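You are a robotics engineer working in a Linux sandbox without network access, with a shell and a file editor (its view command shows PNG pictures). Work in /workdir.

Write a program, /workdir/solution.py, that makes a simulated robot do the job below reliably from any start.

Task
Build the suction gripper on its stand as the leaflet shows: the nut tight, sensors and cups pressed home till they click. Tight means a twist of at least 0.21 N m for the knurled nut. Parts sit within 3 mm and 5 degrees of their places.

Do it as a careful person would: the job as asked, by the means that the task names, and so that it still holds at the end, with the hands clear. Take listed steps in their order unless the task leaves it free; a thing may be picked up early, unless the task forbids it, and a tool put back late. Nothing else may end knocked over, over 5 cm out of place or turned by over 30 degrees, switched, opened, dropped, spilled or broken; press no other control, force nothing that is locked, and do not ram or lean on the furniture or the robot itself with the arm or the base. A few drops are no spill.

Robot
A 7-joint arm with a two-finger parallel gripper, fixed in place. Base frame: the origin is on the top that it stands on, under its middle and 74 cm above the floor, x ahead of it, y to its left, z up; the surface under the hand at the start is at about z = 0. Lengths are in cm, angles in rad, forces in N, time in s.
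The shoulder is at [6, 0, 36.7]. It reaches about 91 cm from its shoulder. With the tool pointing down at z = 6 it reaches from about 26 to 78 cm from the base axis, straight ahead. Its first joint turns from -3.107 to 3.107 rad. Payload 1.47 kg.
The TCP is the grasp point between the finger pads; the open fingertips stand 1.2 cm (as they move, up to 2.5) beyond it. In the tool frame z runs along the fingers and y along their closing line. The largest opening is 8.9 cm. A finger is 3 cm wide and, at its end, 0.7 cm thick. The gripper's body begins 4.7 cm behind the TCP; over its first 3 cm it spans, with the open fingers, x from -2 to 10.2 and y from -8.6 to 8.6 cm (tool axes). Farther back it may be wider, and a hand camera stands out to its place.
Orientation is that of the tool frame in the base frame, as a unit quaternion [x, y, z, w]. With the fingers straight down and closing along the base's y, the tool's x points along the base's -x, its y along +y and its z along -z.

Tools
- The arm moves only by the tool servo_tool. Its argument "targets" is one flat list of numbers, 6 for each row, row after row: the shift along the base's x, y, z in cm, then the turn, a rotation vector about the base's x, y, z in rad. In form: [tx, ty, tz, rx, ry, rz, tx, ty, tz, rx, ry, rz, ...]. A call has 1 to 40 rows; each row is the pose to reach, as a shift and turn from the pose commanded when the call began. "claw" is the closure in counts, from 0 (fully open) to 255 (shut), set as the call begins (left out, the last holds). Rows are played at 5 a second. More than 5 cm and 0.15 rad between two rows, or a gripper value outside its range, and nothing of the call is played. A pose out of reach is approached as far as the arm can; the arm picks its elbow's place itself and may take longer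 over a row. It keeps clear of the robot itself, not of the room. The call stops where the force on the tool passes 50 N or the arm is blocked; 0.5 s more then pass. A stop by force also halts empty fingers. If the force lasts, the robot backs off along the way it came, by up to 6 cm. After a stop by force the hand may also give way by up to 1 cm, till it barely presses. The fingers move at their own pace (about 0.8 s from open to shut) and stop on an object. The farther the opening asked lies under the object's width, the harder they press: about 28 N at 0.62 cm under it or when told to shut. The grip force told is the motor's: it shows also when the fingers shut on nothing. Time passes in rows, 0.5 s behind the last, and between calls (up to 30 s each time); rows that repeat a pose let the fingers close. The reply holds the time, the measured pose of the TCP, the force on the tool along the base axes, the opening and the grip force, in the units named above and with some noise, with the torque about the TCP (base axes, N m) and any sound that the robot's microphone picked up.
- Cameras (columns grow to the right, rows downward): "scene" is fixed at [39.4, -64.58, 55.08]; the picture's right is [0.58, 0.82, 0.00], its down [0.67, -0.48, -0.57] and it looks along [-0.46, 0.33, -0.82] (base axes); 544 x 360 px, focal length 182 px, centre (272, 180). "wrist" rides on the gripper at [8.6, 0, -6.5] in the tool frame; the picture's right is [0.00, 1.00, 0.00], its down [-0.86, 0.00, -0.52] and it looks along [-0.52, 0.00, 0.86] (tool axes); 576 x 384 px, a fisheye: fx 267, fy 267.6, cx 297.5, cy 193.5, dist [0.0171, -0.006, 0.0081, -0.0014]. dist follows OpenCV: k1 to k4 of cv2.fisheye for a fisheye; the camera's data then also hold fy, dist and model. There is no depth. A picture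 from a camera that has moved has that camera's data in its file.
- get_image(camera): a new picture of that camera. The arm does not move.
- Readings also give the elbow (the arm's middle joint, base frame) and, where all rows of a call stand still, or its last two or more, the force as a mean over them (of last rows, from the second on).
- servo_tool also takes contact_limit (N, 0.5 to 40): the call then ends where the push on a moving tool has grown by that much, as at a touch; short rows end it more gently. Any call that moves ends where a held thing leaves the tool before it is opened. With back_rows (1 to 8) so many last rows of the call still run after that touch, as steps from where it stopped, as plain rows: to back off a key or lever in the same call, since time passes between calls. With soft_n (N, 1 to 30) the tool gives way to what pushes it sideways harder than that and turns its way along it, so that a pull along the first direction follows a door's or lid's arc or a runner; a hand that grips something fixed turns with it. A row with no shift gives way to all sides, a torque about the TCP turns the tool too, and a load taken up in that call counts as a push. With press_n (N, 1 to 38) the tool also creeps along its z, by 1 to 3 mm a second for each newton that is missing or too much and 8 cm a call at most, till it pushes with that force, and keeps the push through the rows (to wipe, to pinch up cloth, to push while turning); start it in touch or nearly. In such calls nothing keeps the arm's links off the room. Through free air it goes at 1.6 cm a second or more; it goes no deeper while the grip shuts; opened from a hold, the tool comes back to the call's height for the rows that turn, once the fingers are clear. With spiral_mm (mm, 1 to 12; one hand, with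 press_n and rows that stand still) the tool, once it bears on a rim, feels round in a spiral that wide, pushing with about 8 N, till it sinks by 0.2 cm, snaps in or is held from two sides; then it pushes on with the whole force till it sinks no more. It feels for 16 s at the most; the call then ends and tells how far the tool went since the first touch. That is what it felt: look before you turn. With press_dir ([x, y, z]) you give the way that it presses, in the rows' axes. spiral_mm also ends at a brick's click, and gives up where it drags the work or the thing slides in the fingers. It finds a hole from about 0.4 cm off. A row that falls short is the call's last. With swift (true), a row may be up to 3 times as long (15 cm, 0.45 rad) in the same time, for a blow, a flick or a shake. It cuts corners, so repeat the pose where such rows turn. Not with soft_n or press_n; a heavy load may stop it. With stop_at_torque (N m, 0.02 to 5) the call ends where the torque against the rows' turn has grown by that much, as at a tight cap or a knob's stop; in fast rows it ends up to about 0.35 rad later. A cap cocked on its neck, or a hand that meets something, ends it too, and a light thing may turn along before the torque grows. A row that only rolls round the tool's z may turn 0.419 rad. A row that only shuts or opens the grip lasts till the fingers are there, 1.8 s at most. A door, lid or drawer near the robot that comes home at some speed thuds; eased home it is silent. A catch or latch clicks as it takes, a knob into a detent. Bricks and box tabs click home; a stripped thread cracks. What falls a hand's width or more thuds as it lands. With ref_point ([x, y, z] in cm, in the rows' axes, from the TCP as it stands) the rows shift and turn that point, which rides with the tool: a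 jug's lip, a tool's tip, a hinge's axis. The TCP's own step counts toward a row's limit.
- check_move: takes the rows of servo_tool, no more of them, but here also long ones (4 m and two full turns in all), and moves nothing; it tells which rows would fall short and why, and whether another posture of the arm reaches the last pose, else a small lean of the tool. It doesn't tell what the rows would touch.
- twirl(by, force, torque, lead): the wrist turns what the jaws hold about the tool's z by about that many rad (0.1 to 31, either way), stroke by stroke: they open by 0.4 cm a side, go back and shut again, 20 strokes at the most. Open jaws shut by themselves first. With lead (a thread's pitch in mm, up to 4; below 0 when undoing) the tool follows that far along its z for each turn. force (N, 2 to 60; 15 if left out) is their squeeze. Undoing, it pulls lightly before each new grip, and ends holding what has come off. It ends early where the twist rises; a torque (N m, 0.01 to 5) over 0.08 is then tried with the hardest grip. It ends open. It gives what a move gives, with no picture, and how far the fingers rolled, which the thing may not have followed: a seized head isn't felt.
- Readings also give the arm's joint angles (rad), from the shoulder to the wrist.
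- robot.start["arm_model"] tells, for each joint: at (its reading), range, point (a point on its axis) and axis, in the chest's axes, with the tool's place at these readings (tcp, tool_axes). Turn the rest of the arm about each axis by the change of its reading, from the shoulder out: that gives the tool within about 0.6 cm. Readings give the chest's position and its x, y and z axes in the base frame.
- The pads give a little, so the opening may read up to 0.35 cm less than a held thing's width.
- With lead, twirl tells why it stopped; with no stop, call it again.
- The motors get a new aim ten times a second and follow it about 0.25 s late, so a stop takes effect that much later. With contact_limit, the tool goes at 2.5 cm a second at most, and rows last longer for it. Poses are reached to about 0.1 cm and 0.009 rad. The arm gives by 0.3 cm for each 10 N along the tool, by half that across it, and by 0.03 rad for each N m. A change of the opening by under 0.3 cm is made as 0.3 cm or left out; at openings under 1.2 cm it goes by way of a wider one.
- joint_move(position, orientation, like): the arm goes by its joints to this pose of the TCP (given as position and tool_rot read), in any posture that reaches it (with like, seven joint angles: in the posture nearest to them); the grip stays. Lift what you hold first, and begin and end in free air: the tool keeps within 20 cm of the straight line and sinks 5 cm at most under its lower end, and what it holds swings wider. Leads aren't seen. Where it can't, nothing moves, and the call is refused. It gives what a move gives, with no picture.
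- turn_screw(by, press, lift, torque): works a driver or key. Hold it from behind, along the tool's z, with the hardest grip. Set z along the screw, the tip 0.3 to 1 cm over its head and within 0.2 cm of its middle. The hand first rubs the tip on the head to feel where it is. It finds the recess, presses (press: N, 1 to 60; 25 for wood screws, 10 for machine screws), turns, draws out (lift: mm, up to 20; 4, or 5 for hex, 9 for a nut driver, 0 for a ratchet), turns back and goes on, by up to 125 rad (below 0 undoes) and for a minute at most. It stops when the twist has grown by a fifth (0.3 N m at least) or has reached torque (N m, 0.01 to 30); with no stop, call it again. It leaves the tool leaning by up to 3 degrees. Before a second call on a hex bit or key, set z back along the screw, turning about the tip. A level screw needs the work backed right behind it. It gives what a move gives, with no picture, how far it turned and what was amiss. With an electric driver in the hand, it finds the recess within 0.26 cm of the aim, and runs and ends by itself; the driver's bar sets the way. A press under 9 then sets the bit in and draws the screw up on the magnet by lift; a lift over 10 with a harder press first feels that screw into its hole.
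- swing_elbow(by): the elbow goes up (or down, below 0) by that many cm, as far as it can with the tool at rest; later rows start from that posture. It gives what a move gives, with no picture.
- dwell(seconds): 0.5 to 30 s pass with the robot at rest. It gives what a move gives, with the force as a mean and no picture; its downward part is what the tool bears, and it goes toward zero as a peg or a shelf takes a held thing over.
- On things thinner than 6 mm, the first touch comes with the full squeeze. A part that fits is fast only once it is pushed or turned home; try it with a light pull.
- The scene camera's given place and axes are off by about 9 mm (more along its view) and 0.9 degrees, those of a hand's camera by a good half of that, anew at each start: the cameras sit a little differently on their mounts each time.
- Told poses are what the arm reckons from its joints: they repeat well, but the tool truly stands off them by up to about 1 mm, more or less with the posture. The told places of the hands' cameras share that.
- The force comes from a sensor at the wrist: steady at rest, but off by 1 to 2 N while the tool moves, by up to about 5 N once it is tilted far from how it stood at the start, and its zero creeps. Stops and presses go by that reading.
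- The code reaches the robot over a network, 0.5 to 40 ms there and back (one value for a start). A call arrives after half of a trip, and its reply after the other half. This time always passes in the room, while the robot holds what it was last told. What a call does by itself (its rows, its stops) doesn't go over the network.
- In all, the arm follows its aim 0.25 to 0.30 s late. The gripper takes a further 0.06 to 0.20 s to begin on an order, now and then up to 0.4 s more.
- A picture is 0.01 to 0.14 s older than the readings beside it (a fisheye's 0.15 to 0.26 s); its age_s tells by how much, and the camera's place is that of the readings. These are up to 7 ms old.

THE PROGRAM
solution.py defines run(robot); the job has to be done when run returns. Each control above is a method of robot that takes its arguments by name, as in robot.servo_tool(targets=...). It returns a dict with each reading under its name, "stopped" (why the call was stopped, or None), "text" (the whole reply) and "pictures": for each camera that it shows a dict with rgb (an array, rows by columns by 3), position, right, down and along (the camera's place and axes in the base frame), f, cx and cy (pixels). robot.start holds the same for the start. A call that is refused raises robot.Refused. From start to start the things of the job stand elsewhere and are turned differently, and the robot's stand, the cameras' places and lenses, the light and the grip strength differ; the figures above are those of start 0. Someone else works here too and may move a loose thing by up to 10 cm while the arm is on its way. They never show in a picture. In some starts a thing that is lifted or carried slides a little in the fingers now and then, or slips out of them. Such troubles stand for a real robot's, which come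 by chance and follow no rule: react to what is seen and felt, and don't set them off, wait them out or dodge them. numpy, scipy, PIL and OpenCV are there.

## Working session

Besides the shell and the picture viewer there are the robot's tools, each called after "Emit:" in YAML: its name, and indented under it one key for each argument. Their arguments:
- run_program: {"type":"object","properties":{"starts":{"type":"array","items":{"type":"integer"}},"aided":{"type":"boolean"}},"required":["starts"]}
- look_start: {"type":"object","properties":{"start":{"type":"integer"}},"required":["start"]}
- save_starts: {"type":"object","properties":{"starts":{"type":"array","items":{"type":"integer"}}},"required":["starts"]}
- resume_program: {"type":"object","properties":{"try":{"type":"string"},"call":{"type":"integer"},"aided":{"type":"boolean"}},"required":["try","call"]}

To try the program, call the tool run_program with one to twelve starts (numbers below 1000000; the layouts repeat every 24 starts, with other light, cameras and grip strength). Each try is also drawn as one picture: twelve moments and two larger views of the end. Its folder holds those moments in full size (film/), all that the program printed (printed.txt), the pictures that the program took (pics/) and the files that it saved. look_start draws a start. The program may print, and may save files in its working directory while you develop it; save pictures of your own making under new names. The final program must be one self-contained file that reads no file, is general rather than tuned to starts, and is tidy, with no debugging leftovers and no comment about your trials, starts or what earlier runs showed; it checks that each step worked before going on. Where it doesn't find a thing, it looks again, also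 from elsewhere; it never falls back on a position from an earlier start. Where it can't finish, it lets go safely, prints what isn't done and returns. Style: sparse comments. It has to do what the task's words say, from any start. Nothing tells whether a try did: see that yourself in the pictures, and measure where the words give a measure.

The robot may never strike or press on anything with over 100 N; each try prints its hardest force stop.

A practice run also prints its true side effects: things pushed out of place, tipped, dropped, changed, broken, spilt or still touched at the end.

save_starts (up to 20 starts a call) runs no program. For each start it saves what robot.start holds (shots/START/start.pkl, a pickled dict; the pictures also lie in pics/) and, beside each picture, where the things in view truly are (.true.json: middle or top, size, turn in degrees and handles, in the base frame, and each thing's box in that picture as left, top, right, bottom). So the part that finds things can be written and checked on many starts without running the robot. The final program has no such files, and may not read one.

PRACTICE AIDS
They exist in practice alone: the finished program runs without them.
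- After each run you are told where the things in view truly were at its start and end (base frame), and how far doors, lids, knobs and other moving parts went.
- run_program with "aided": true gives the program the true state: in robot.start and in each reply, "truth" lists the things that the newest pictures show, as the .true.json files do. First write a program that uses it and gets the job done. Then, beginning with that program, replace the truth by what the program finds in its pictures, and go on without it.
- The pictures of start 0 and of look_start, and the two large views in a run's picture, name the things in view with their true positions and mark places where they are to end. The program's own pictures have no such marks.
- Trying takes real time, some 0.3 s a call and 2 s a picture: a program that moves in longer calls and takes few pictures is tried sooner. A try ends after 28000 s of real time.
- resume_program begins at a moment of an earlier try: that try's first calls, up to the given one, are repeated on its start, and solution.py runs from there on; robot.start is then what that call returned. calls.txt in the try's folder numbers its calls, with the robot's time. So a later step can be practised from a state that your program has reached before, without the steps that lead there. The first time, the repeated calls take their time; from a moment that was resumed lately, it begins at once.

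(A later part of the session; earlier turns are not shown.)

```bash
cd /workdir && ls && wc -l src/*.py && cat build.sh && cat src/10_geometry.py
```

```text
build.sh
pics
runs
shots
solution.py
src
start0
tmp
  252 src/10_geometry.py
  238 src/20_vision.py
  157 src/30_search.py
  199 src/40_world.py
  212 src/50_arm.py
  184 src/60_plan.py
  408 src/70_job.py
   45 src/base.py
   26 src/exp1.py
   41 src/exp2.py
   53 src/exp3.py
    8 src/exp4.py
   62 src/exp5.py
   20 src/exp6.py
   26 src/x_arm.py
   49 src/x_debug.py
 1980 total
#!/bin/bash
# build.sh dev|final
cd /workdir
if [ "$1" = final ]; then cat src/[1-7]0_*.py | grep -v '# DEBUG$' > solution.py; else cat src/[1-7]0_*.py src/x_debug.py > solution.py; fi
python3 -c "compile(open('/workdir/solution.py').read(),'s','exec')"
"""Builds the suction gripper on its stand. Lengths are in cm, angles in rad, poses are 4 x 4."""
import copy
import itertools
from dataclasses import dataclass
from functools import cached_property, lru_cache

import cv2
import numpy as np
from scipy import ndimage
from scipy.spatial.transform import Rotation

X, Y, Z = np.eye(3)


# ---------------------------------------------------------------- geometry

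def unit(v):
    return v / (np.linalg.norm(v, axis=-1, keepdims=True) + 1e-12)


def wrap(a):
    return (a + np.pi) % (2 * np.pi) - np.pi


def heading(v):
    return np.arctan2(v[1], v[0])


def angle(a, b):
    return np.arccos(np.clip(unit(a) @ unit(b), -1, 1))


def pose(at=(0, 0, 0), turn=(0, 0, 0)):
    T = np.eye(4)
    T[:3, :3] = cv2.Rodrigues(np.array(turn, float))[0]
    T[:3, 3] = at
    return T


def from_axes(at, x, z):
    z = unit(np.asarray(z, float))
    y = unit(np.cross(z, x))
    T = np.eye(4)
    T[:3] = np.column_stack([np.cross(y, z), y, z, at])
    return T


def inv(T):
    return np.linalg.inv(T)


def apply(T, P):
    return np.asarray(P, float) @ T[:3, :3].T + T[:3, 3]


def shifted(T, d):
    return pose(d) @ T


def turn_between(A, B):
    return Rotation.from_matrix(B[:3, :3] @ A[:3, :3].T).as_rotvec()


def ring(r, z=0.0, n=24, at=(0, 0)):
    a = (np.arange(n) + 0.5) * 2 * np.pi / n
    return np.column_stack([at[0] + r * np.cos(a), at[1] + r * np.sin(a), np.full(n, z)])


# ---------------------------------------------------------------- shapes

STEEL, DARK, RED, BRASS, WHITE, SLATE, AMBER = range(7)
# The mix of R, G and B in which each material stands out; steel can be lighter or darker than its ground.
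CONTRAST = np.array([[0.6, 0.4, 0], [-0.33, -0.33, -0.34], [1, -0.5, -0.5], [0.5, 0.5, -1], [0.6, 0.4, 0],
                     [0, -0.3, -0.7], [0.4, 0.35, -0.75]])
# Materials in the same group differ little from each other.
GROUP = np.array([STEEL, DARK, RED, BRASS, STEEL, DARK, AMBER, -1])


def box(material, x, y, z):
    lo, hi = np.array([sorted(x), sorted(y), sorted(z)]).T
    return [[*(lo + hi) / 2, *(hi - lo) / 2, 0, 0, material]]


def lathe(material, *profile, at=(0, 0)):
    return [[*at, (z0 + z1) / 2, (r0 + r1) / 2, (r0 + r1) / 2, (z1 - z0) / 2, 1, (r1 - r0) / (z1 - z0), material]
            for (r0, z0), (r1, z1) in zip(profile, profile[1:]) if z1 > z0]


def disc(material, r, z0, z1, at=(0, 0)):
    return lathe(material, (r, z0), (r, z1), at=at)


class Shape:
    """Boxes and upright cones, with round marks (x, y, z, radius, material) that face up, or down at z = 0."""

    def __init__(self, solids, marks=(), pitch=0.5):
        s = np.array(solids, float)
        self.mid, self.half, self.round, self.slope = s[:, :3], s[:, 3:6], s[:, 6] > 0, s[:, 7]
        self.material = s[:, 8].astype(int)
        self.marks, self.pitch = marks, pitch
        reach = self.half + np.outer(abs(self.slope) * self.half[:, 2], [1, 1, 0])
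        self.lo, self.hi = (self.mid - reach).min(0), (self.mid + reach).max(0)
        self.centre = (self.lo + self.hi) / 2

    def distances(self, P):
        q = P[:, None, :] - self.mid
        d = abs(q) - self.half
        r = self.round
        level = np.clip(q[:, r, 2], -self.half[r, 2], self.half[r, 2])
        d[:, r, 0] = np.hypot(q[:, r, 0], q[:, r, 1]) - self.half[r, 0] - self.slope[r] * level
        d[:, r, 1] = -99
        return np.linalg.norm(np.maximum(d, 0), axis=2) + np.minimum(d.max(2), 0)

    @lru_cache(256)
    def shells(self):
        """Points all over the surface of each solid."""
        out = []
        for mid, half, is_round, slope in zip(self.mid, self.half, self.round, self.slope):
            step = max(0.4, min(half.min(), 1.5), half.max() / 8)
            ticks = [np.linspace(-h, h, int(np.ceil(2 * h / step)) + 1) for h in half]
            if is_round:
                out.append(np.vstack([mid + ring(half[0] + slope * z, z, 12) for z in ticks[2]]))
            else:
                P = np.stack(np.meshgrid(*ticks), -1).reshape(-1, 3)
                out.append(mid + P[(abs(P) > half - 1e-6).any(1)])
        return out

    @cached_property
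    def skin(self):
        return np.vstack(self.shells())

    @lru_cache(64)
    def creases(self):
        """Points on the sharp edges: rows of point, both faces' normals and material."""
        rows = []
        for mid, half, is_round, slope, material in zip(self.mid, self.half, self.round, self.slope, self.material):
            if is_round:
                for s in (-1, 1):
                    r = half[0] + s * slope * half[2]
                    for n in ring(1, n=max(12, int(2 * np.pi * r / self.pitch))):
                        rows.append([*(mid + r * n + s * half[2] * Z), *(s * Z), *unit(n - slope * Z), material])
                continue
            for k, s, t in itertools.product(range(3), (-1, 1), (-1, 1)):
                along, a, b = np.roll(np.eye(3), -k, 0)
                n = max(1, int(2 * half[k] / self.pitch))
                for u in (np.arange(n) + 0.5) * 2 / n - 1:
                    rows.append([*(mid + half * (u * along + s * a + t * b)), *(s * a), *(t * b), material])
        return np.array(rows)

    def contour(self, eye):
        """Outline as seen from eye: points, tangents, outward directions, materials, and which are marks."""
        c = self.creases()
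        P, a, b = c[:, :3], c[:, 3:6], c[:, 6:9]
        keep = ((eye - P) * a).sum(1) * ((eye - P) * b).sum(1) < 0
        rows = [np.column_stack([P, np.cross(a, b), a + b, c[:, 9], np.zeros(len(c))])[keep]]
        for i in np.flatnonzero(self.round):
            e, r, h, slope = eye - self.mid[i], self.half[i, 0], self.half[i, 2], self.slope[i]
            k = (r + slope * e[2]) / (np.hypot(e[0], e[1]) + 1e-9)
            count = max(1, int(2 * np.hypot(h, h * slope) / self.pitch))
            for side in (-1, 1) if abs(k) < 1 else ():
                t = heading(e) + side * np.arccos(k)
                n = np.array([np.cos(t), np.sin(t), 0])
                rows += [[*(self.mid[i] + (r + slope * z) * n + z * Z), *(Z + slope * n), *(n - slope * Z),
                          self.material[i], 0] for z in ((np.arange(count) + 0.5) * 2 / count - 1) * h]
        for x, y, z, r, material in self.marks:
            if unit(eye - (x, y, z))[2] * (1 if z else -1) > 0.4:
                rows += [[*((x, y, z) + r * n), -n[1], n[0], 0, *n, material, 1] for n in ring(1, n=12)]
        rows = np.vstack(rows)
        P, tangent = rows[:, :3], unit(rows[:, 3:6])
        out = unit(np.cross(tangent, eye - P))
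        out *= np.sign((out * rows[:, 6:9]).sum(1))[:, None]
        return P, tangent, out, rows[:, 9].astype(int), rows[:, 10] > 0


def h_frame(material, thick):
    return (box(material, (-4.32, 4.32), (-1.79, 1.79), (0, thick))
            + box(material, (4.32, 6.68), (-5.48, 5.48), (0, thick))
            + box(material, (-6.68, -4.32), (-5.48, 5.48), (0, thick)))


CORNERS = [(x, y) for x in (-5.5, 5.5) for y in (-4.2, 4.2)]
GROMMETS = [(-5.5, 0), (5.5, 0)]
BLOCK_TOP = 6.2
HOLDER_TOP = 1.6
SHAPES = {
    'stand': Shape(box(SLATE, (-5.97, 5.97), (-4.49, 4.49), (0, 1)) + box(SLATE, (-8.18, 8.18), (-1.2, 1.2), (0, 0.5))
                   + disc(DARK, 2.45, 1, 3) + disc(STEEL, 3.6, 3, 3.7)
                   + box(STEEL, (-2.98, 2.98), (-1.88, 1.88), (3.7, BLOCK_TOP))
                   + box(STEEL, (-1.9, 1.9), (-3.1, -1.88), (4.3, 5.4)) + disc(STEEL, 0.4, BLOCK_TOP, 10.75),
                   [(x, 0, 0.8, 0.47, WHITE) for x in (-7.15, 7.15)]),
    'holder': Shape(box(DARK, (-10, 10), (-7.5, 7.5), (0, 0.4)) + box(WHITE, (-10, 10), (-7.5, 7.5), (0.4, HOLDER_TOP)),
                    pitch=1.0),
    'leaflet': Shape(box(WHITE, (-21, 21), (0, 29.7), (-0.3, 0)), pitch=1.5),
    'carrier': Shape(h_frame(STEEL, 1.0) + disc(STEEL, 1.1, 1.0, 2.4),
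                     [(x, y, 1.0, 0.44, DARK) for x, y in CORNERS] + [(0, 0, 2.4, 0.46, DARK)]),
    'guide': Shape(h_frame(RED, 0.8) + sum((disc(DARK, 1.05, 0.8, 1.03, at) for at in GROMMETS), []),
                   [(x, y, 0.8, 0.47, DARK) for x, y in CORNERS + [(0, 0)]]),
    'stem': Shape(disc(STEEL, 0.39, 0, 0.93) + disc(BRASS, 0.78, 0.93, 2.32) + disc(STEEL, 0.39, 2.32, 5.5)
                  + disc(STEEL, 0.27, 5.5, 6.28), pitch=0.2),
    'sensor': Shape(disc(STEEL, 0.58, 0, 1.2) + disc(STEEL, 0.93, 1.2, 1.45) + disc(AMBER, 0.69, 1.45, 3.93),
                    [(0, 0, 3.96, 0.38, STEEL)], pitch=0.2),
    'cup': Shape(lathe(DARK, (0.83, 0), (0.83, 1.0), (1.16, 1.32), (0.82, 1.68), (1.29, 2.13), (1.29, 2.19)),
                 [(0, 0, 2.1, 0.2, DARK)], pitch=0.2),
    'nut': Shape(disc(STEEL, 0.8, 0, 0.5) + disc(STEEL, 1.36, 0.5, 1.52),
                 [(0, 0, 1.52, 0.42, DARK), (0, 0, 0, 0.47, DARK)], pitch=0.2),
    'plinth': Shape(box(DARK, (-14.5, 14), (-9, 22), (7.3, 10)) + disc(DARK, 10, 0, 7.3)
                    + disc(WHITE, 7, 10, 45, (6, 0)) + disc(DARK, 4, 10, 90, (-11, 17))),
    'wall': Shape(box(WHITE, (0, 20), (-200, 200), (-10, 200))),
}


def tip_depth(width):
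    """How far the fingertips stand beyond the TCP; they move on an arc."""
    return np.sqrt(5.5 ** 2 - (width / 2 - 0.9) ** 2) - 3.0


@lru_cache(256)
def hand_shape(width, with_camera=True):
    g, tip = width / 2, tip_depth(width)
    solids = (box(WHITE, (-3.8, 3.8), (-5.3, 5.3), (-16, -6.5)) + box(WHITE, (-5, 5), (-5, 5), (-30, -16))
              + box(DARK, (-6.6, -3.8), (-2.5, 2.5), (-16, -9)) + box(DARK, (3.8, 8), (-0.9, 0.9), (-15, -9)))
    for s in (-1, 1):
        for outer, back, front in ((0.7, 1.9, 0), (1.3, 4.2, 1.9), (2.0, 5.6, 4.2), (3.3, 6.5, 5.6),
                                   (min(5.0, 8.7 - g), 10, 6.5)):
            solids += box(DARK, (-1.52, 1.52), (s * g, s * (g + outer)), (tip - back, tip - front))
    if with_camera:
        solids += box(DARK, (7, 10.3), (-1.9, 1.9), (-10.5, -5.3)) + box(DARK, (7, 11.9), (-1.9, 1.9), (-10.5, -7))
    return Shape(solids)


class Body:
    def __init__(self, kind, T, shape=None):
        self.kind, self.T, self.shape = kind, T, shape or SHAPES[kind]
        self.score, self.seen = 0.0, 0

    @property
    def centre(self):
        return apply(self.T, self.shape.centre)

    @property
    def axis(self):
        return self.T[:3, 2]

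    def near(self, P, within):
        """Indices of the points that may lie within that distance, and their distances to each solid."""
        q = (P - self.T[:3, 3]) @ self.T[:3, :3]
        i = np.flatnonzero(((q > self.shape.lo - within) & (q < self.shape.hi + within)).all(1))
        return i, self.shape.distances(q[i])

    def gap(self, P, within=2.5):
        i, d = self.near(P, within)
        return min(d.min(), within) if len(i) else within
```

```bash
cd /workdir && cat src/70_job.py
```

```text
# ---------------------------------------------------------------- the job

# The steps of the leaflet: the part, what it goes on, and its seat there.
STEPS = ([('carrier', 'stand', (0, 0, BLOCK_TOP))] + [('stem', 'carrier', (x, y, 0.07)) for x, y in CORNERS]
         + [('guide', 'carrier', (0, 0, 2.4)), ('nut', 'guide', (0, 0, 0.8))]
         + [('sensor', 'guide', (x, y, -0.17)) for x, y in GROMMETS]
         + [('cup', 'guide', (x, y, 3.2)) for x, y in CORNERS])
# How far above its seat a part can first touch, and how far above it it may rest once it is in its hole.
ENTRY = {'carrier': (4.55, 0.3), 'stem': (0.93, 0.35), 'guide': (4.0, 0.3), 'nut': (1.35, 1.0), 'sensor': (1.2, 0.6),
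         'cup': (0.78, 0.4)}
# Where to look, in the stand's axes, from how far, and how the camera is turned.
SURVEY = [(0, 0, 24, 1.5), (-14, 9, 32, 1.0), (-36, 2, 32, 0), (-18, -10, 32, -0.7), (0, -2, 24, -1.5),
          (13, -16, 32, -0.7), (33, -14, 32, 0), (33, 9, 32, 0), (13, 8, 30, 0.7)]
NUT_TORQUE = 0.3
THREAD_MM = 1.25
MOST_PUSH = 30


class Builder:
    def __init__(self, robot):
        self.robot, self.world = robot, World()
        self.arm = Arm(robot, self.world)
        self.planner = Planner(self.world, self.arm.chain)
        self.searches, self.imprint, self.released = 0, None, None

    @property
    def to_do(self):
        return [step for step in STEPS if step not in self.world.mounted]

    def build(self):
        self.persist(self.find_place)
        self.persist(self.clear_stand)
        for _ in range(2 * len(STEPS)):
            if self.to_do:
                self.persist(lambda: self.mount(self.to_do[0]))

    def persist(self, action):
        """Repeats an action till it tells that it is through, and sorts things out after each mishap."""
        trouble, mishaps = None, 0
        for _ in range(24):
            try:
                if trouble:
                    self.recover(trouble.where)
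                    trouble = None
                if action():
                    return
            except Mishap as mishap:
                trouble, mishaps = mishap, mishaps + 1
                if mishaps > 9:
                    break
                print(f'{mishap}; trying again')
        raise trouble or Mishap('no part could be brought into reach')

    # ------------------------------------------------------------ looking

    def find_place(self):
        arm, world = self.arm, self.world
        views = [arm.look()]
        below = SHOULDER * (1, 1, 0) + 38 * unit((arm.tool[:3, 3] - SHOULDER) * (1, 1, 0))
        for turn in (0, 1.5, -1.5, 0):
            stand = find_stand(views)
            if stand and merit(stand) > 0.35:
                world.stand = stand
                views += arm.look_at(stand.T[:3, 3], 44)
                stand = find_stand(views)
                if stand and merit(stand) > 0.25 and find_leaflet(stand.T, views).score > 0.4:
                    break
            views += arm.look_at(below, 46, turn)
        else:
            world.stand = None
            raise Mishap('the stand was not found')
        world.stand, world.holder, world.loose = stand, None, []
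        world.find_bounds(views)
        views += self.survey()
        arm.mount = calibrate([stand], views, world.things, arm.mount)
        world.find_bounds(views)
        world.find_frames(views)
        arm.mount = calibrate([b for b in world.things if b.kind in ('stand', *FRAMES)], views, world.things, arm.mount)
        world.find_small(views)
        debug_world(self, views)  # DEBUG
        if any(map(world.lacking, COUNTS)):
            self.search()
        return True

    def survey(self, turned=0.0):
        return [view for x, y, distance, turn in SURVEY
                for view in self.arm.look_at(apply(self.world.stand.T, (x, y, 0)), distance, wrap(turn + turned))]

    def look_round(self, point, distance, count=3):
        turns = np.linspace(-1.3, 1.3, count) + 0.3 * np.sin(self.searches)
        return [view for turn in turns for view in self.arm.look_at(point, distance, turn)]

    def search(self, where=None):
        """Looks near a place, then all over the table and round the stand, till no part is lacking."""
        world, views = self.world, []
        self.searches += 1
        for stage in ('near', 'table', 'stand')[where is None:]:
            if stage == 'near':
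                views += self.look_round(where * (1, 1, 0), 28)
            elif stage == 'table':
                views += self.survey((0.6, -0.6, 1.2)[self.searches % 3])
                world.find_bounds(views)
            else:
                for k, at in enumerate(ring(8, 2, 5)):
                    views += self.arm.look_at(apply(world.stand.T, at), 22, wrap(1.26 * k + self.searches) / 2, (0.7, 0.35))
            world.update(views)
            if not any(map(world.lacking, COUNTS)):
                break
        debug_world(self, views)  # DEBUG

    def refind(self, part):
        """Fixes a part's place from close by, and checks that its neighbours have stayed."""
        world, views = self.world, [self.arm.look()]
        for other in world.loose + [world.holder] * bool(world.holder):
            if other is not part and np.linalg.norm(other.centre - part.centre) < 18 and world.has_left(other, views):
                raise Mishap(f'a {other.kind} has moved', other.centre)
        if not world.confirms(part, views):
            say(f'   doubt@{self.robot.n} {part.score:.2f} {part.seen}')  # DEBUG
            views += self.look_round(part.centre, 22, 2)
            if not world.confirms(part, views, True):
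                world.loose.remove(part)
                world.ghosts.append(part)
                raise Mishap(f'the {part.kind} is not where it was', part.centre)

    def learn_hold(self):
        """Notes how the part looks in the fingers while it still rests where it was."""
        arm, part, view = self.arm, self.arm.held, self.arm.look()
        level = from_axes(0 * Z, np.cross(arm.tool[:3, 1], Z), Z)[:3, :3]
        was = part.T  # DEBUG
        fit(part, [view], self.world.things, (0.1, 0.1, 0.02, 0.002, 0.005, 0.02 * (part.kind in FRAMES)), (4, 3, 2, 2), level)
        say(f'   learn@{self.robot.n} {(inv(arm.tool) @ part.T - inv(arm.tool) @ was)[:3, 3].round(2)} {part.score:.2f} {part.seen}', truly(self.robot.truth, part))  # DEBUG
        arm.hold, self.imprint = inv(arm.tool) @ part.T, None
        if part.kind not in FRAMES and part.seen * part.score > 6:
            self.imprint = Match(view, part, self.world.things)
            self.imprint.search(3)

    def check_hold(self, view):
        """Finds how the part sits in the fingers, where it may have slid."""
        arm, part = self.arm, self.arm.held
        spin = 0.02 * (part.kind in FRAMES)
        firm, slid = (fit(Body(part.kind, part.T), [view], self.world.things, spread, spans, arm.tool[:3, :3],
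                          apply(arm.tool, 1.8 * Z), self.imprint)
                      for spread, spans in (((0.02, 0.03, 0.02, 0.002, 0.002, spin), (2, 2)),
                                            ((0.3, 0.03, 0.5, 0.004, 0.1, spin), (14, 10, 6, 4, 2, 2))))
        best = slid if slid.score > firm.score + (0.05 if part.kind in FRAMES else 0.2) else firm
        debug_hold(self, firm, slid, best)  # DEBUG
        part.T, arm.hold = best.T, inv(arm.tool) @ best.T

    # ------------------------------------------------------------ handling

    def take(self, part, plan):
        """Grips and lifts a part by the grasp that plan gives; returns that grasp, or None where there is none."""
        arm = self.arm
        for _ in range(3):
            grasp = plan(part)
            if grasp is None:
                return None
            say(f' take {part.kind} {fmt(part.T)} by {fmt(grasp.tool)} open {grasp.opening:.1f} cost {grasp.cost:.2f} legs {len(grasp.way)}', grasp.place is not None and fmt(grasp.place))  # DEBUG
            arm.set_width(grasp.opening)
            arm.travel(grasp.way[-1])
            before = part.T
            self.refind(part)
            change = part.T @ inv(before)
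            debug_part(self, part, 'seen')  # DEBUG
            if np.linalg.norm(apply(change, grasp.point) - grasp.point) < 0.4 and np.trace(change[:3, :3]) > 2.98:
                break
        else:
            raise Mishap(f'the {part.kind} does not lie still', part.centre)
        way = [change @ T for T in grasp.way]
        if arm.off(grasp.way[-1]) > 1:
            arm.travel(way[-1])
        for k in range(len(way) - 2, -1, -1):
            if arm.creep(way[k], 5, tries=2) > 0.3:
                self.back_out(way[k + 1:])
                raise Mishap(f'the way to the {part.kind} is blocked', part.centre)
        arm.line(way[0], rest=1)
        arm.set_width(0)
        if not grasp.width - 0.7 < arm.width < pinched(part, arm.tool, grasp.width) + 0.3 or arm.width < 0.4:
            say('   width', arm.width)  # DEBUG
            arm.set_width(grasp.opening)
            self.back_out(way[1:])
            raise Mishap(f'the grip on the {part.kind} failed', part.centre)
        point = apply(inv(arm.tool) @ change, grasp.point)
        arm.held, arm.hold = part, pose(-point[1] * Y) @ inv(arm.tool) @ part.T
        part.T = arm.tool @ arm.hold
        self.world.loose.remove(part)
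        say('   width', arm.width, 'point', point.round(2))  # DEBUG
        self.learn_hold()
        self.back_out(way[1:])
        return grasp

    def back_out(self, way):
        for T in way:
            self.arm.line(T, step=1.5)

    def let_go(self):
        arm = self.arm
        part, arm.held = arm.held, None
        arm.set_width(min(max(arm.width, pinched(part, arm.tool, arm.width)) + 1.4, OPEN))

    def rise(self, least=0.0):
        arm = self.arm
        arm.shift(max(least, CRUISE + 0.3 - arm.lowest(arm.tool)) * Z, step=1.5, rest=2)

    def put_down(self, place):
        """Sets the held part on the table, with the tool about at place."""
        arm, world, part = self.arm, self.world, self.arm.held
        arm.travel(shifted(place, (CRUISE + 0.3) * Z))
        view, planned = arm.look(), lean_in_hand(arm.tool, part)
        at = apply(place @ arm.hold, part.shape.centre) * (1, 1, 0)
        self.check_hold(view)
        if not world.is_bare(at, view, part):
            raise Mishap('the place on the table is taken')
        pitch = np.arcsin(place[2, 0]) + wrap(lean_in_hand(arm.tool, part) - planned)
        place = self.planner.set_down(part, arm.hold, arm.width, at, heading(place[:3, 0]), pitch)[0]
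        arm.line(shifted(place, 1.2 * Z))
        arm.creep(shifted(place, -0.4 * Z), 3, 0.2, 2)
        say(f'   put down short {arm.tool[2, 3] - place[2, 3]:.2f}')  # DEBUG
        self.let_go()
        self.rise()
        if part.kind in LOOKS:
            rest = min(LOOKS[part.kind][2], key=lambda lean: abs(lean - tilt(part)))
            part.T = resting(part.kind, mark(part) * (1, 1, 0), rest, heading(part.axis)).T
        else:
            part.T = pose(part.T[:3, 3] * (1, 1, 0), heading(part.T[:3, 0]) * Z)
        world.loose.append(part)
        self.refind(part)
        debug_part(self, part, 'put')  # DEBUG

    def move_aside(self, part):
        grasp = self.take(part, self.planner.aside)
        if grasp:
            self.put_down(grasp.place)
        return bool(grasp)

    def put_back(self):
        """Sets whatever the hand holds down in the open."""
        arm, part = self.arm, self.arm.held
        lean = lean_in_hand(arm.tool, part)
        for pitch in (lean, lean - np.pi / 2, lean + np.pi / 2, 0):
            place = self.planner.place(part, Grasp(arm.tool, arm.width, None, 0), wrap(pitch), {})
            if place is not None and -0.95 < wrap(pitch) < 1.25:
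                return self.put_down(place)
        raise Mishap(f'there is no room for the {part.kind}')

    def recover(self, where):
        self.rise(2)
        if self.arm.held:
            self.put_back()
        elif self.world.table is not None:
            self.arm.set_width(OPEN)
            self.search(where)

    def clear_stand(self):
        """Moves one of the parts away that the growing gripper would shut in; tells whether none is left."""
        world, frames, built = self.world, {'stand': self.world.stand.T}, []
        for kind, base, seat in STEPS:
            built.append(Body(kind, frames[base] @ pose(seat)))
            frames[kind] = built[-1].T
        for part in sorted((b for b in world.loose if b.kind != 'carrier'), key=lambda b: -b.centre[2]):
            gap = min(b.gap(apply(part.T, part.shape.skin), 11) for b in built)
            world.planned = built
            shut_in = gap < 1 or (gap < 11 and not self.planner.direct(part))
            world.planned = []
            if shut_in and self.move_aside(part):
                return False
        return True

    # ------------------------------------------------------------ mounting

    def mount(self, step):
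        """Mounts a step's part, or else brings one nearer to a grasp; tells whether it is mounted."""
        world, kind = self.world, step[0]
        base = next(b for b in (world.stand, *world.mounted.values()) if b.kind == step[1])
        seat = apply(base.T, step[2])
        parts = sorted((b for b in world.loose if b.kind == kind), key=lambda b: np.linalg.norm(b.T[:3, 3] - seat))
        if not parts:
            raise Mishap(f'no {kind} was found')
        if self.released == step and np.linalg.norm(parts[0].T[:3, 3] - seat) < 0.3 and tilt(parts[0]) < 0.1:
            world.loose.remove(parts[0])
            world.mounted[step] = parts[0]
            return True
        for part in parts:
            if self.take(part, self.planner.direct):
                self.insert(part, base, pose(step[2]))
                self.released = step
                self.confirm(part)
                world.mounted[step] = part
                return True
        neighbours = [b for b in world.loose
                      if b.kind != kind and any(np.linalg.norm(b.centre - p.centre) < 12 for p in parts)]
        if not any(self.move_aside(b) for b in parts + neighbours):
            world.ghosts += parts
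            world.loose = [b for b in world.loose if b not in parts]
            raise Mishap(f'no {kind} can be gripped', parts[0].centre)
        return False

    def insert(self, part, base, seat):
        arm, world = self.arm, self.world
        entry, inside = ENTRY[part.kind]
        for _ in range(3):
            arm.travel(shifted(self.planner.over(part, arm.hold, base.T @ seat), (entry + 1.6) * Z))
            view = arm.look()
            self.check_hold(view)
            was = base.T  # DEBUG
            fit(base, [view], world.things + [part], (0.15, 0.15, 0.04, 0, 0, 0.012), (4, 3, 2, 2))
            say(f'   base moved {(base.T - was)[:3, 3].round(2)} {np.degrees(turn_between(was, base.T)[2]):.2f} score {base.score:.2f} {base.seen}')  # DEBUG
            goal = self.planner.over(part, arm.hold, base.T @ seat)
            arm.line(shifted(goal, (entry + 0.7) * Z), rest=2)
            arm.line(shifted(goal, (entry + 0.6) * Z), rest=1)
            clicks = arm.clicks
            went_in = self.sink(goal, inside)
            if went_in and (part.kind not in ('sensor', 'cup') or self.press(clicks)):
                break
            arm.shift((goal[2, 3] + entry + 1.6 - arm.tool[2, 3]) * Z, step=0.5)
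            if went_in:
                raise Mishap(f'the {part.kind} does not click')
        else:
            raise Mishap(f'the {part.kind} does not go in')
        self.let_go()
        if part.kind == 'nut':
            self.tighten(part, apply(base.T, seat[:3, 3])[2])
        self.rise(5)
        part.T = pose(apply(base.T, seat[:3, 3]), heading(base.T[:3, 0]) * Z)

    def sink(self, goal, inside):
        """Lowers the part into its hole, feeling for it where it lands on the rim."""
        arm = self.arm
        for k in range(4):
            arm.creep(shifted(arm.tool, (goal[2, 3] - 0.3 - arm.tool[2, 3]) * Z), 4, 0.25)
            short = arm.tool[2, 3] - goal[2, 3]
            say(f'   sink short {short:.2f} off {(arm.tool - goal)[:2, 3].round(2)}')  # DEBUG
            if short < inside or k == 3:
                break
            arm.shift(0 * Z, rest=2, press_n=8, spiral_mm=3.5, press_dir=[0, 0, -1])
            if arm.tool[2, 3] - goal[2, 3] > short - 0.25:
                break
        return arm.tool[2, 3] - goal[2, 3] < inside

    def press(self, clicks):
        """Pushes harder step by step till the part clicks."""
        arm = self.arm
        zero = min(arm.force[2], 2)
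        for _ in range(16):
            if arm.clicks > clicks or arm.force[2] - zero > MOST_PUSH:
                break
            arm.shift(-(0.25 if arm.force[2] - zero < 15 else 0.15) * Z, rest=1)
        say('   press', arm.clicks > clicks, arm.force, arm.tool[2, 3])  # DEBUG
        arm.shift(max(arm.force[2] - zero - 3, 0) * 0.04 * Z, rest=1)
        return arm.clicks > clicks

    def tighten(self, nut, seat_level):
        """Turns the nut down till the twist has stopped the wrist twice."""
        arm, stops = self.arm, 0
        tips = 0.35 + tip_depth(2.7)
        arm.line(pitched(nut.T[:3, 3] + tips * Z, heading(arm.tool[:3, 0])), step=0.5, rest=1)
        for _ in range(8):
            if arm.tool[2, 3] < seat_level + tips - 0.15:
                arm.shift((seat_level + tips + 0.3 - arm.tool[2, 3]) * Z, rest=1)
            arm.note(self.robot.twirl(by=2 if stops else 20, lead=THREAD_MM, torque=NUT_TORQUE))
            stops = stops + 1 if 'torque' in (arm.stopped or '') else 0
            if stops == 2:
                say(f'   tight at {arm.tool[2, 3] - seat_level - tips:.2f}')  # DEBUG
                return
        raise Mishap('the nut does not get tight', nut.centre)

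    def confirm(self, part):
        """Checks by eye, from up to three sides, that a part sits in its seat."""
        arm, seat, views = self.arm, part.T, []
        for turn in (None, 1.2, -1.2):
            views += [arm.look()] if turn is None else arm.look_at(part.centre, 19, turn, (0, 0.35))
            part.T = seat
            fit(part, views, self.world.things, (0.15, 0.15, 0.03, 0, 0, 0.01 * (part.kind in FRAMES)), (4, 3, 2, 2))
            say(f'   confirm {part.kind} {(part.T - seat)[:3, 3].round(2)} score {part.score:.2f} {part.seen}')  # DEBUG
            debug_part(self, part, 'mounted')  # DEBUG
            if merit(part) > PLAIN[part.kind] and np.linalg.norm((part.T - seat)[:3, 3]) < 0.28:
                return
        raise Mishap(f'the {part.kind} is not in its seat', part.centre)

    def finish(self):
        """Leaves the hand empty and clear of everything."""
        arm = self.arm
        try:
            if arm.held:
                self.rise(2)
                self.put_back()
        except Mishap as mishap:
            print(mishap)
        if arm.held:
            depth, arm.held = arm.lowest(arm.tool), None
            arm.creep(shifted(arm.tool, -depth * Z))
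            arm.set_width(arm.width + 1.5)
        arm.shift(max(24 - arm.lowest(arm.tool), 0) * Z)


def run(robot):
    robot = Spy(robot)  # DEBUG
    builder = Builder(robot)
    try:
        builder.build()
    except Mishap as mishap:
        print(f'Giving up: {mishap}.')
    builder.finish()
    left = ', '.join(kind for kind, _, _ in builder.to_do)
    print(f'Not mounted: {left}.' if left else 'The gripper is built.')
    debug_end(builder)  # DEBUG
```

```bash
cd /workdir && cat src/20_vision.py src/30_search.py
```

```text
# ---------------------------------------------------------------- pictures

TABLE_BLUE = np.array([70, 100, 145])
SOLID, BLACK, SCARLET, ORANGE, YELLOW, LIGHT, EDGE, HOLE = range(8)


def ramp(v, zero, one):
    return np.clip((v - zero) / (one - zero), 0, 1)


def white_balance(picture):
    """The gains that bring the table top to its standard colour."""
    rgb = cv2.blur(np.asarray(picture['rgb'], np.float32), (5, 5)).reshape(-1, 3)
    rgb = rgb[rgb[:, 2] > 50]
    blueness = rgb[:, 2] / (rgb[:, 0] + 1)
    return (TABLE_BLUE / np.median(rgb[blueness > 0.85 * np.percentile(blueness, 95)], 0)).astype(np.float32)


class View:
    """A picture, with the tool's pose and the hand's opening when it was taken."""

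    def __init__(self, picture, tool, width, mount, gains):
        self.data, self.tool = picture, tool
        self.rgb = np.asarray(picture['rgb'], np.float32) * gains
        self.told = from_axes(picture['position'], picture['right'], picture['along'])
        self.T = self.told @ mount
        self.hand = Body('hand', tool, hand_shape(round(width, 1), False))

    @cached_property
    def tones(self):
        """How well each pixel fits each tone, from 0 to 1; SOLID is all that is not table."""
        r, g, b = cv2.split(cv2.GaussianBlur(self.rgb, (0, 0), 0.7))
        level, warmth, hue = (r + g + b) / 3, (r - b) / (r + b + 10), (g - b) / np.maximum(r - b, 1)
        solid, warm = ramp(warmth, -0.26, -0.14), ramp(warmth, 0.14, 0.26)
        return [solid, ramp(warmth, -0.3, -0.2) * ramp(level, 55, 38), warm * ramp(hue, 0.22, 0.12),
                warm * ramp(hue, 0.1, 0.2) * ramp(hue, 0.58, 0.48), warm * ramp(hue, 0.48, 0.58),
                solid * (1 - warm) * ramp(level, 60, 95), ramp(np.hypot(*np.gradient(level)) / np.sqrt(level + 10), 0.1, 0.8),
                ramp(level / (cv2.blur(level, (15, 15)) + 1), 0.9, 0.6)]

    @cached_property
    def grain(self):
        smooth = cv2.blur(self.rgb[100:-100, 100:-100], (1, 3))
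        return np.median(np.linalg.norm(smooth[:, 2:] - smooth[:, :-2], axis=2)) / 1.7

    def unhidden(self, bodies):
        """1 where the picture shows neither the hand nor what stands tall of these bodies."""
        mask = np.ones(self.rgb.shape[:2], np.float32)
        for body in [self.hand, *bodies]:
            for P in body.shape.shells():
                P = apply(body.T, P)
                if P[:, 2].max() > 2.5:
                    uv = self.project(P)[(P - self.eye) @ self.T[:3, 2] > 0.5]
                    if len(uv) > 2:
                        cv2.fillConvexPoly(mask, cv2.convexHull(uv.round().astype(np.int32)), 0)
        return cv2.erode(mask, np.ones((5, 5)))

    @property
    def eye(self):
        return self.T[:3, 3]

    def project(self, P, T=None):
        T, c = self.T if T is None else T, self.data
        q = (P - T[:3, 3]) @ T[:3, :3]
        r = np.hypot(q[..., 0], q[..., 1]) + 1e-9
        if c.get('model') == 'fisheye':
            t = np.arctan2(r, q[..., 2])
            k, t2 = c['dist'], np.minimum(t * t, 2.0)
            scale = t * (1 + t2 * (k[0] + t2 * (k[1] + t2 * (k[2] + t2 * k[3])))) / r
        else:
            scale = 1 / np.maximum(q[..., 2], 1e-3)
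        return np.stack([c['cx'] + c['f'] * scale * q[..., 0], c['cy'] + c.get('fy', c['f']) * scale * q[..., 1]], -1)

    def inside(self, uv, border=4):
        c, (h, w) = self.data, self.rgb.shape[:2]
        u, v = uv[..., 0], uv[..., 1]
        ok = (u > border) & (u < w - 1 - border) & (v > border) & (v < h - 1 - border)
        if c.get('model') == 'fisheye':
            ok &= np.hypot(u - c['cx'], v - c['cy']) < 1.07 * c['f'] - border
        return ok

    def shows(self, point):
        ray = self.eye + np.outer(np.arange(4, 14, 0.5), unit(point - self.eye))
        return self.inside(self.project(point), 12) and self.hand.gap(ray) > 0

    def sample(self, image, uv):
        return cv2.remap(image, uv.astype(np.float32), None, cv2.INTER_LINEAR)

    def outline(self, body, others):
        """The visible outline of a body: points in its frame, picture normals, materials, and which are faint."""
        P, tangent, out, material, is_mark = body.shape.contour(apply(inv(body.T), self.eye))
        W = apply(body.T, P)
        uv = self.project(W)
        i = np.flatnonzero(self.inside(uv, 6))
        lift = np.where(is_mark[i, None], np.where(P[i, 2:] > 0, 0.14, -0.14) * Z, 0.05 * out[i])
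        start = apply(body.T, P[i] + lift)
        ray = unit(start - self.eye)
        distance = np.linalg.norm(start - self.eye, axis=1)[:, None]
        steps = np.hstack([np.minimum(np.arange(4, 14, 0.6) - distance, -1),
                           np.maximum(np.sinh(np.linspace(-2.9, 2.4, 60)) * 1.6, 2 - distance)])
        line = (start[:, None] + steps[..., None] * ray[:, None]).reshape(-1, 3)
        met, own = np.full(steps.shape, -1), np.zeros(steps.shape, bool)
        for other in [self.hand] + [b for b in others if b is not body] + [body]:
            margin = 0 if other is body else 0.2 if other is self.hand else 0.03
            j, d = other.near(line, margin + 0.01)
            within = d.min(1) < margin
            met.flat[j[within]] = other.shape.material[d.argmin(1)[within]]
            own.flat[j[within]] = other is body or other is self.hand
        first = np.arange(len(i)), (met >= 0).argmax(1)
        faint = (GROUP[met[first]] == GROUP[material[i]]) & ~is_mark[i]
        keep = ((met[first] < 0) | (steps[first] > 0.01)) & ~(faint & own[first]) & (W[i, 2] > -0.3)
        i, faint = i[keep], faint[keep] | (is_mark[i] & (material[i] == DARK) & (body.shape.material == DARK).all())[keep]
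        along = unit(self.project(apply(body.T, P[i] + 0.02 * tangent[i])) - uv[i])
        normal = along[:, ::-1] * (1, -1)
        normal *= np.sign(((self.project(apply(body.T, P[i] + 0.02 * out[i])) - uv[i]) * normal).sum(1))[:, None]
        return P[i], normal, material[i], faint

    def find_edges(self, uv, normal, material, faint, span):
        """The likeliest edge across each outline point: its offset in px and its strength."""
        s = np.arange(-2 * span - 3, 2 * span + 4) / 2
        along = normal[:, ::-1] * (1, -1)
        colour = sum(self.sample(self.rgb, (uv + k * along)[:, None] + s[:, None] * normal[:, None])
                     for k in (-1, 0, 1)) / 3
        drop = colour[:, :-4] - colour[:, 4:]
        step = (drop * CONTRAST[material][:, None]).sum(2)
        either = faint | (material == STEEL)
        step[either] = np.linalg.norm(drop[either], axis=2) / 1.7
        s = s[2:-2]
        peak = (step[:, 1:-1] >= step[:, :-2]) & (step[:, 1:-1] >= step[:, 2:])
        weighed = np.sqrt(np.maximum(step[:, 1:-1], 0)) * peak * np.exp(-0.5 * (s[1:-1] / (0.8 * span)) ** 2)
        k, n = weighed.argmax(1) + 1, np.arange(len(uv))
        a, b, c = step[n, k - 1], step[n, k], step[n, k + 1]
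        offset = s[k] + 0.25 * np.clip((a - c) / np.minimum(a - 2 * b + c, -1e-6), -1, 1)
        return offset, np.where(weighed.max(1) > 0, b, 0)


def solve(residuals, spread, weights, scale, start=None):
    """Robust Gauss-Newton; spread is the prior deviation of each unknown from zero."""
    spread = np.asarray(spread, float)
    x = np.zeros(len(spread)) if start is None else np.array(start, float)
    free = np.flatnonzero(spread > 0)
    r = residuals(x)
    J = np.column_stack([(residuals(x + 1e-4 * np.eye(len(x))[k]) - r) / 1e-4 for k in free])
    prior, dx = np.diag(spread[free] ** -2.0), np.zeros(len(free))
    for _ in range(5):
        w = weights / (1 + ((r + J @ dx) / scale) ** 2) ** 2
        dx = -np.linalg.solve(J.T @ (w[:, None] * J) + prior, J.T @ (w * r) + prior @ x[free])
    x[free] += dx
    return x


class Match:
    """The edges that a view shows along a body's outline."""

    def __init__(self, view, body, others):
        self.view, self.body, self.bias = view, body, 0.0
        self.P, self.normal, self.material, self.faint = view.outline(body, others)
        self.vote = np.where(self.faint, 0.5, 1)

    def search(self, span):
        uv = self.view.project(apply(self.body.T, self.P))
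        self.offset, strength = self.view.find_edges(uv + self.bias * self.normal, self.normal, self.material,
                                                     self.faint, span)
        self.found = uv + self.offset[:, None] * self.normal
        self.weight = self.vote * np.clip((strength - 1 - 1.6 * self.view.grain) / np.where(self.faint, 6, 15), 0, 1)

    def misses(self, T, camera=None):
        return ((self.view.project(apply(T, self.P), camera) - self.found) * self.normal).sum(1)

    def again(self, view, body):
        """The same edges, as they were found, in a later view of a held part."""
        later = copy.copy(self)
        later.view, later.body, later.bias, later.vote = view, body, self.offset[:, None], self.weight + 0.01
        return later


def matches(bodies, views, others):
    found = [Match(view, body, others) for body in bodies for view in views]
    return [m for m in found if len(m.P) >= 6]


def nudged(T, x, about, axes=np.eye(3)):
    """T after a shift x[:3] and a turn x[3:] about a point, both in the given axes."""
    return pose(about + axes @ x[:3], axes @ x[3:]) @ pose(-about) @ T


def support(found):
    """The share of the outline that lies on an edge of the right kind."""
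    for m in found:
        m.search(2)
    hits = sum((m.weight / (1 + (m.offset / 0.8) ** 4)).sum() for m in found)
    return hits / sum(m.vote.sum() for m in found) if found else 0.0


def fit(body, views, others, spread, spans=(6, 4, 3, 2, 2), axes=np.eye(3), about=None, like=None):
    """Moves the body onto the edges in the views, as far as spread (3 shifts, 3 turns) allows."""
    T0, x, found = body.T, np.zeros(6), []
    about = body.centre if about is None else about
    for k, span in enumerate(spans):
        if k in (0, len(spans) - 2):
            found = [like.again(view, body) for view in views] if like else matches([body], views, others)
        if not found:
            break
        for m in found:
            m.search(span)
        x = solve(lambda x: np.concatenate([m.misses(nudged(T0, x, about, axes)) for m in found]), spread,
                  np.concatenate([m.weight for m in found]), span / 2, x)
        body.T = nudged(T0, x, about, axes)
    body.score, body.seen = support(found), sum(len(m.P) for m in found)
    return body


def calibrate(bodies, views, others, mount, spans=(8, 6, 4, 3, 2, 2)):
    """Fits the camera's true seat on the hand together with bodies that lie on the table."""
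    x = np.r_[mount[:3, 3], turn_between(np.eye(4), mount), np.zeros(6 * len(bodies))]
    spread = np.r_[[0.6] * 3, [0.012] * 3, [2, 2, 0.02, 0, 0, 0.2] * len(bodies)]
    starts = [(b.T, b.centre) for b in bodies]

    def place(x):
        return {b: nudged(T, x[6 * k + 6:6 * k + 12], about) for k, (b, (T, about)) in enumerate(zip(bodies, starts))}

    def residuals(x):
        T, seat = place(x), pose(x[:3], x[3:6])
        return np.concatenate([m.misses(T[m.body], m.view.told @ seat) for m in found])

    for k, span in enumerate(spans):
        if k in (0, len(spans) - 3):
            found = matches(bodies, views, others)
        for m in found:
            m.search(span)
        x = solve(residuals, spread, np.concatenate([m.weight for m in found]), span / 2, x)
        mount = pose(x[:3], x[3:6])
        for view in views:
            view.T = view.told @ mount
        for body, T in place(x).items():
            body.T = T
    return mount


# ---------------------------------------------------------------- finding things

class Map:
    """The views laid onto a grid over the table, in the axes of a frame."""

    def __init__(self, frame, x, y, step, views, cover=()):
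        self.frame, self.step, self.views = frame, step, views
        self.x, self.y = np.meshgrid(np.arange(*x, step), np.arange(*y, step))
        self.points = apply(frame, np.dstack([self.x, self.y, 0 * self.x]))
        self.open = [view.unhidden(cover) for view in views]

    def layer(self, tone, z, unseen=0.0):
        """The mean of a tone over the views that see each point at height z."""
        P = self.points + np.multiply.outer(z, Z)
        total, weight = 0.01 * unseen, 0.01
        for view, mask in zip(self.views, self.open):
            uv = view.project(P)
            w = view.inside(uv) * view.sample(mask, uv) * 900 / ((P - view.eye) ** 2).sum(2)
            total, weight = total + w * view.sample(view.tones[tone], uv), weight + w
        return (total / weight).astype(np.float32)

    def peaks(self, layer, pattern, radius, turns, count, apart, allowed=True):
        """Where a pattern fits best; pattern(P) gives pairs of a region and its weight."""
        ticks = np.arange(-round(radius / self.step), round(radius / self.step) + 1) * self.step
        P = np.dstack([*np.meshgrid(ticks, ticks), np.zeros((len(ticks),) * 2)]).reshape(-1, 3)
        scores = []
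        for turn in turns:
            kernel = sum(w * region / region.sum() for region, w in pattern(apply(pose(turn=-turn * Z), P)))
            scores.append(cv2.filter2D(layer, -1, kernel.reshape(len(ticks), -1).astype(np.float32)))
        best, which, out = np.where(allowed, np.max(scores, 0), 0), np.argmax(scores, 0), []
        while len(out) < count and best.max() > 0.1:
            at = np.unravel_index(best.argmax(), best.shape)
            out.append((best[at], self.frame @ pose((self.x[at], self.y[at], 0), turns[which[at]] * Z)))
            best[np.hypot(self.x - self.x[at], self.y - self.y[at]) < apart] = 0
        return out


def section(kind, z):
    def pattern(P):
        d = SHAPES[kind].distances(P + z * Z).min(1)
        return (d < 0, 1), ((d > 0.5) & (d < 1.6), -1)
    return pattern


def leaflet_foot(P):
    x, y = abs(P[:, 0]), P[:, 1]
    strip = (y > 0.2) & (y < 1.7)
    return (strip & (x < 21), 1), ((y < -0.2) & (y > -1.7) & (x < 21), -0.6), (strip & (x > 21) & (x < 24), -0.4)


ON_TABLE = (1.5, 1.5, 0.02, 0, 0, 0.12)


def find_flat(kind, grid, tone, z, others, count=3):
    """The best fit of a thing that lies flat on the table and looks the same after half a turn."""
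    found = [Body(kind, T) for _, T in grid.peaks(grid.layer(tone, z), section(kind, z - 0.1), 15,
                                                  np.arange(0, np.pi, np.pi / 36), count, 6)]
    for body in found:
        fit(body, nearest_views(grid.views, body.centre, 4), others, ON_TABLE, (8, 6, 4, 3, 2, 2))
    return max(found, key=lambda b: b.score * min(b.seen, 60), default=None)


def find_leaflet(frame, views):
    grid = Map(frame, (-40, 40), (0, 36), 0.5, views)
    found = grid.peaks(grid.layer(SOLID, 0.4, 0.5), leaflet_foot, 25, np.arange(-0.2, 0.21, 0.02), 1, 5,
                       (abs(grid.x) < 10) & (grid.y > 10) & (grid.y < 26))
    score, T = found[0] if found else (0, frame @ pose(17 * Y))
    leaflet = Body('leaflet', T @ pose(turn=(np.pi / 2 - 0.47) * X))
    leaflet.score = score
    return leaflet


def find_stand(views):
    """The stand, with its y toward the leaflet."""
    plinth = [Body('plinth', np.eye(4))]
    grid = Map(np.eye(4), (-50, 85), (-85, 85), 0.5, views, plinth)
    stand = find_flat('stand', grid, SOLID, 1.0, plinth, 5)
    if stand:
        stand.T = max(stand.T, stand.T @ pose(turn=np.pi * Z), key=lambda T: find_leaflet(T, views).score)
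    return stand


def nearest_views(views, point, count):
    return sorted((v for v in views if v.shows(point)), key=lambda v: np.linalg.norm(v.eye - point))[:count]


# Each small part's tone, where that lies along its axis, and the tilts at which the part comes to rest.
LOOKS = {'stem': (YELLOW, 1.62, (0, 1.66)), 'sensor': (ORANGE, 2.7, (0, 1.66, 1.29, np.pi)),
         'cup': (BLACK, 1.2, (0, 1.34, np.pi)), 'nut': (LIGHT, 1.1, (0, np.pi / 2, np.pi))}


def mark(part):
    return apply(part.T, LOOKS[part.kind][1] * Z) if part.kind in LOOKS else part.centre


def tilt(part):
    return angle(part.axis, Z)


def resting(kind, at, lean=0.0, turn=0.0):
    """A part that rests on the level of at, with its toned middle above it."""
    part = Body(kind, pose(turn=turn * Z) @ pose(turn=lean * Y))
    part.T[:3, 3] = at - (*mark(part)[:2], apply(part.T, part.shape.skin)[:, 2].min())
    return part


def spot(P):
    return (r < 0.6, 1), ((r > 1.7) & (r < 2.3), -0.8)


def rim(P):
    return ((r > 1.15) & (r < 1.5), 1), ((r > 0.7) & (r < 1.0), -0.6), ((r > 1.8) & (r < 2.2), -0.4)


def dot(P):
    return (r < 0.4, 1), ((r > 0.7) & (r < 1.2), -1)


def clues(kind):
    """What gives a part away: a tone, its pattern and its height."""
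    tone, _, leans = LOOKS[kind]
    spots = [(tone, spot, mark(resting(kind, 0 * Z, lean))[2]) for lean in leans[:2]]
    return spots + {'nut': [(HOLE, dot, 1.5), (EDGE, rim, 1.4)], 'cup': [(EDGE, rim, 2.2)]}.get(kind, [])


def best_rest(kind, at, views, others):
    """Tries each way in which the part can rest near a point."""
    def settle(start, spread, spans=(6, 4, 3, 2)):
        return fit(start, views, others, spread, spans)

    views, found = nearest_views(views, at, 4), []
    for lean in LOOKS[kind][2]:
        lying = np.sin(lean) > 0.1
        for turn in np.arange(0, 6.28, np.pi / 3) if lying else [0]:
            found.append(settle(resting(kind, at, lean, turn), (0.5, 0.5, 0.03, 0, 0, 0.5 * lying)))
        if found[0].score > 0.85:
            break
    best = max(found, key=merit)
    if 0.2 < best.score < 0.65:
        starts = [Body(kind, shifted(b.T, d)) for b in {best, found[0]} for d in ring(0.6, n=5)]
        best = max([best] + [settle(b, (0.5, 0.5, 0.03, 0, 0, 0.3 * (np.sin(tilt(b)) > 0.1))) for b in starts], key=merit)
    if 0.25 < best.score < 0.65 and len(views) > 1:
        starts = [Body(kind, best.T)] + [resting(kind, at * (1, 1, 0) + max(at[2] - 1, 0.2) * Z, 0.45, turn)
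                                         for turn in np.arange(4) * np.pi / 2]
        leaning = max((settle(b, (0.5, 0.5, 0.4, 0.25, 0.25, 0.25), (6, 4, 3, 3, 2, 2)) for b in starts), key=merit)
        if merit(leaning) > merit(best) + 0.12:
            return leaning
    return best


def merit(part):
    return part.score * part.seen / (part.seen + 5) - 0.04 * (tilt(part) > 0.1)
```

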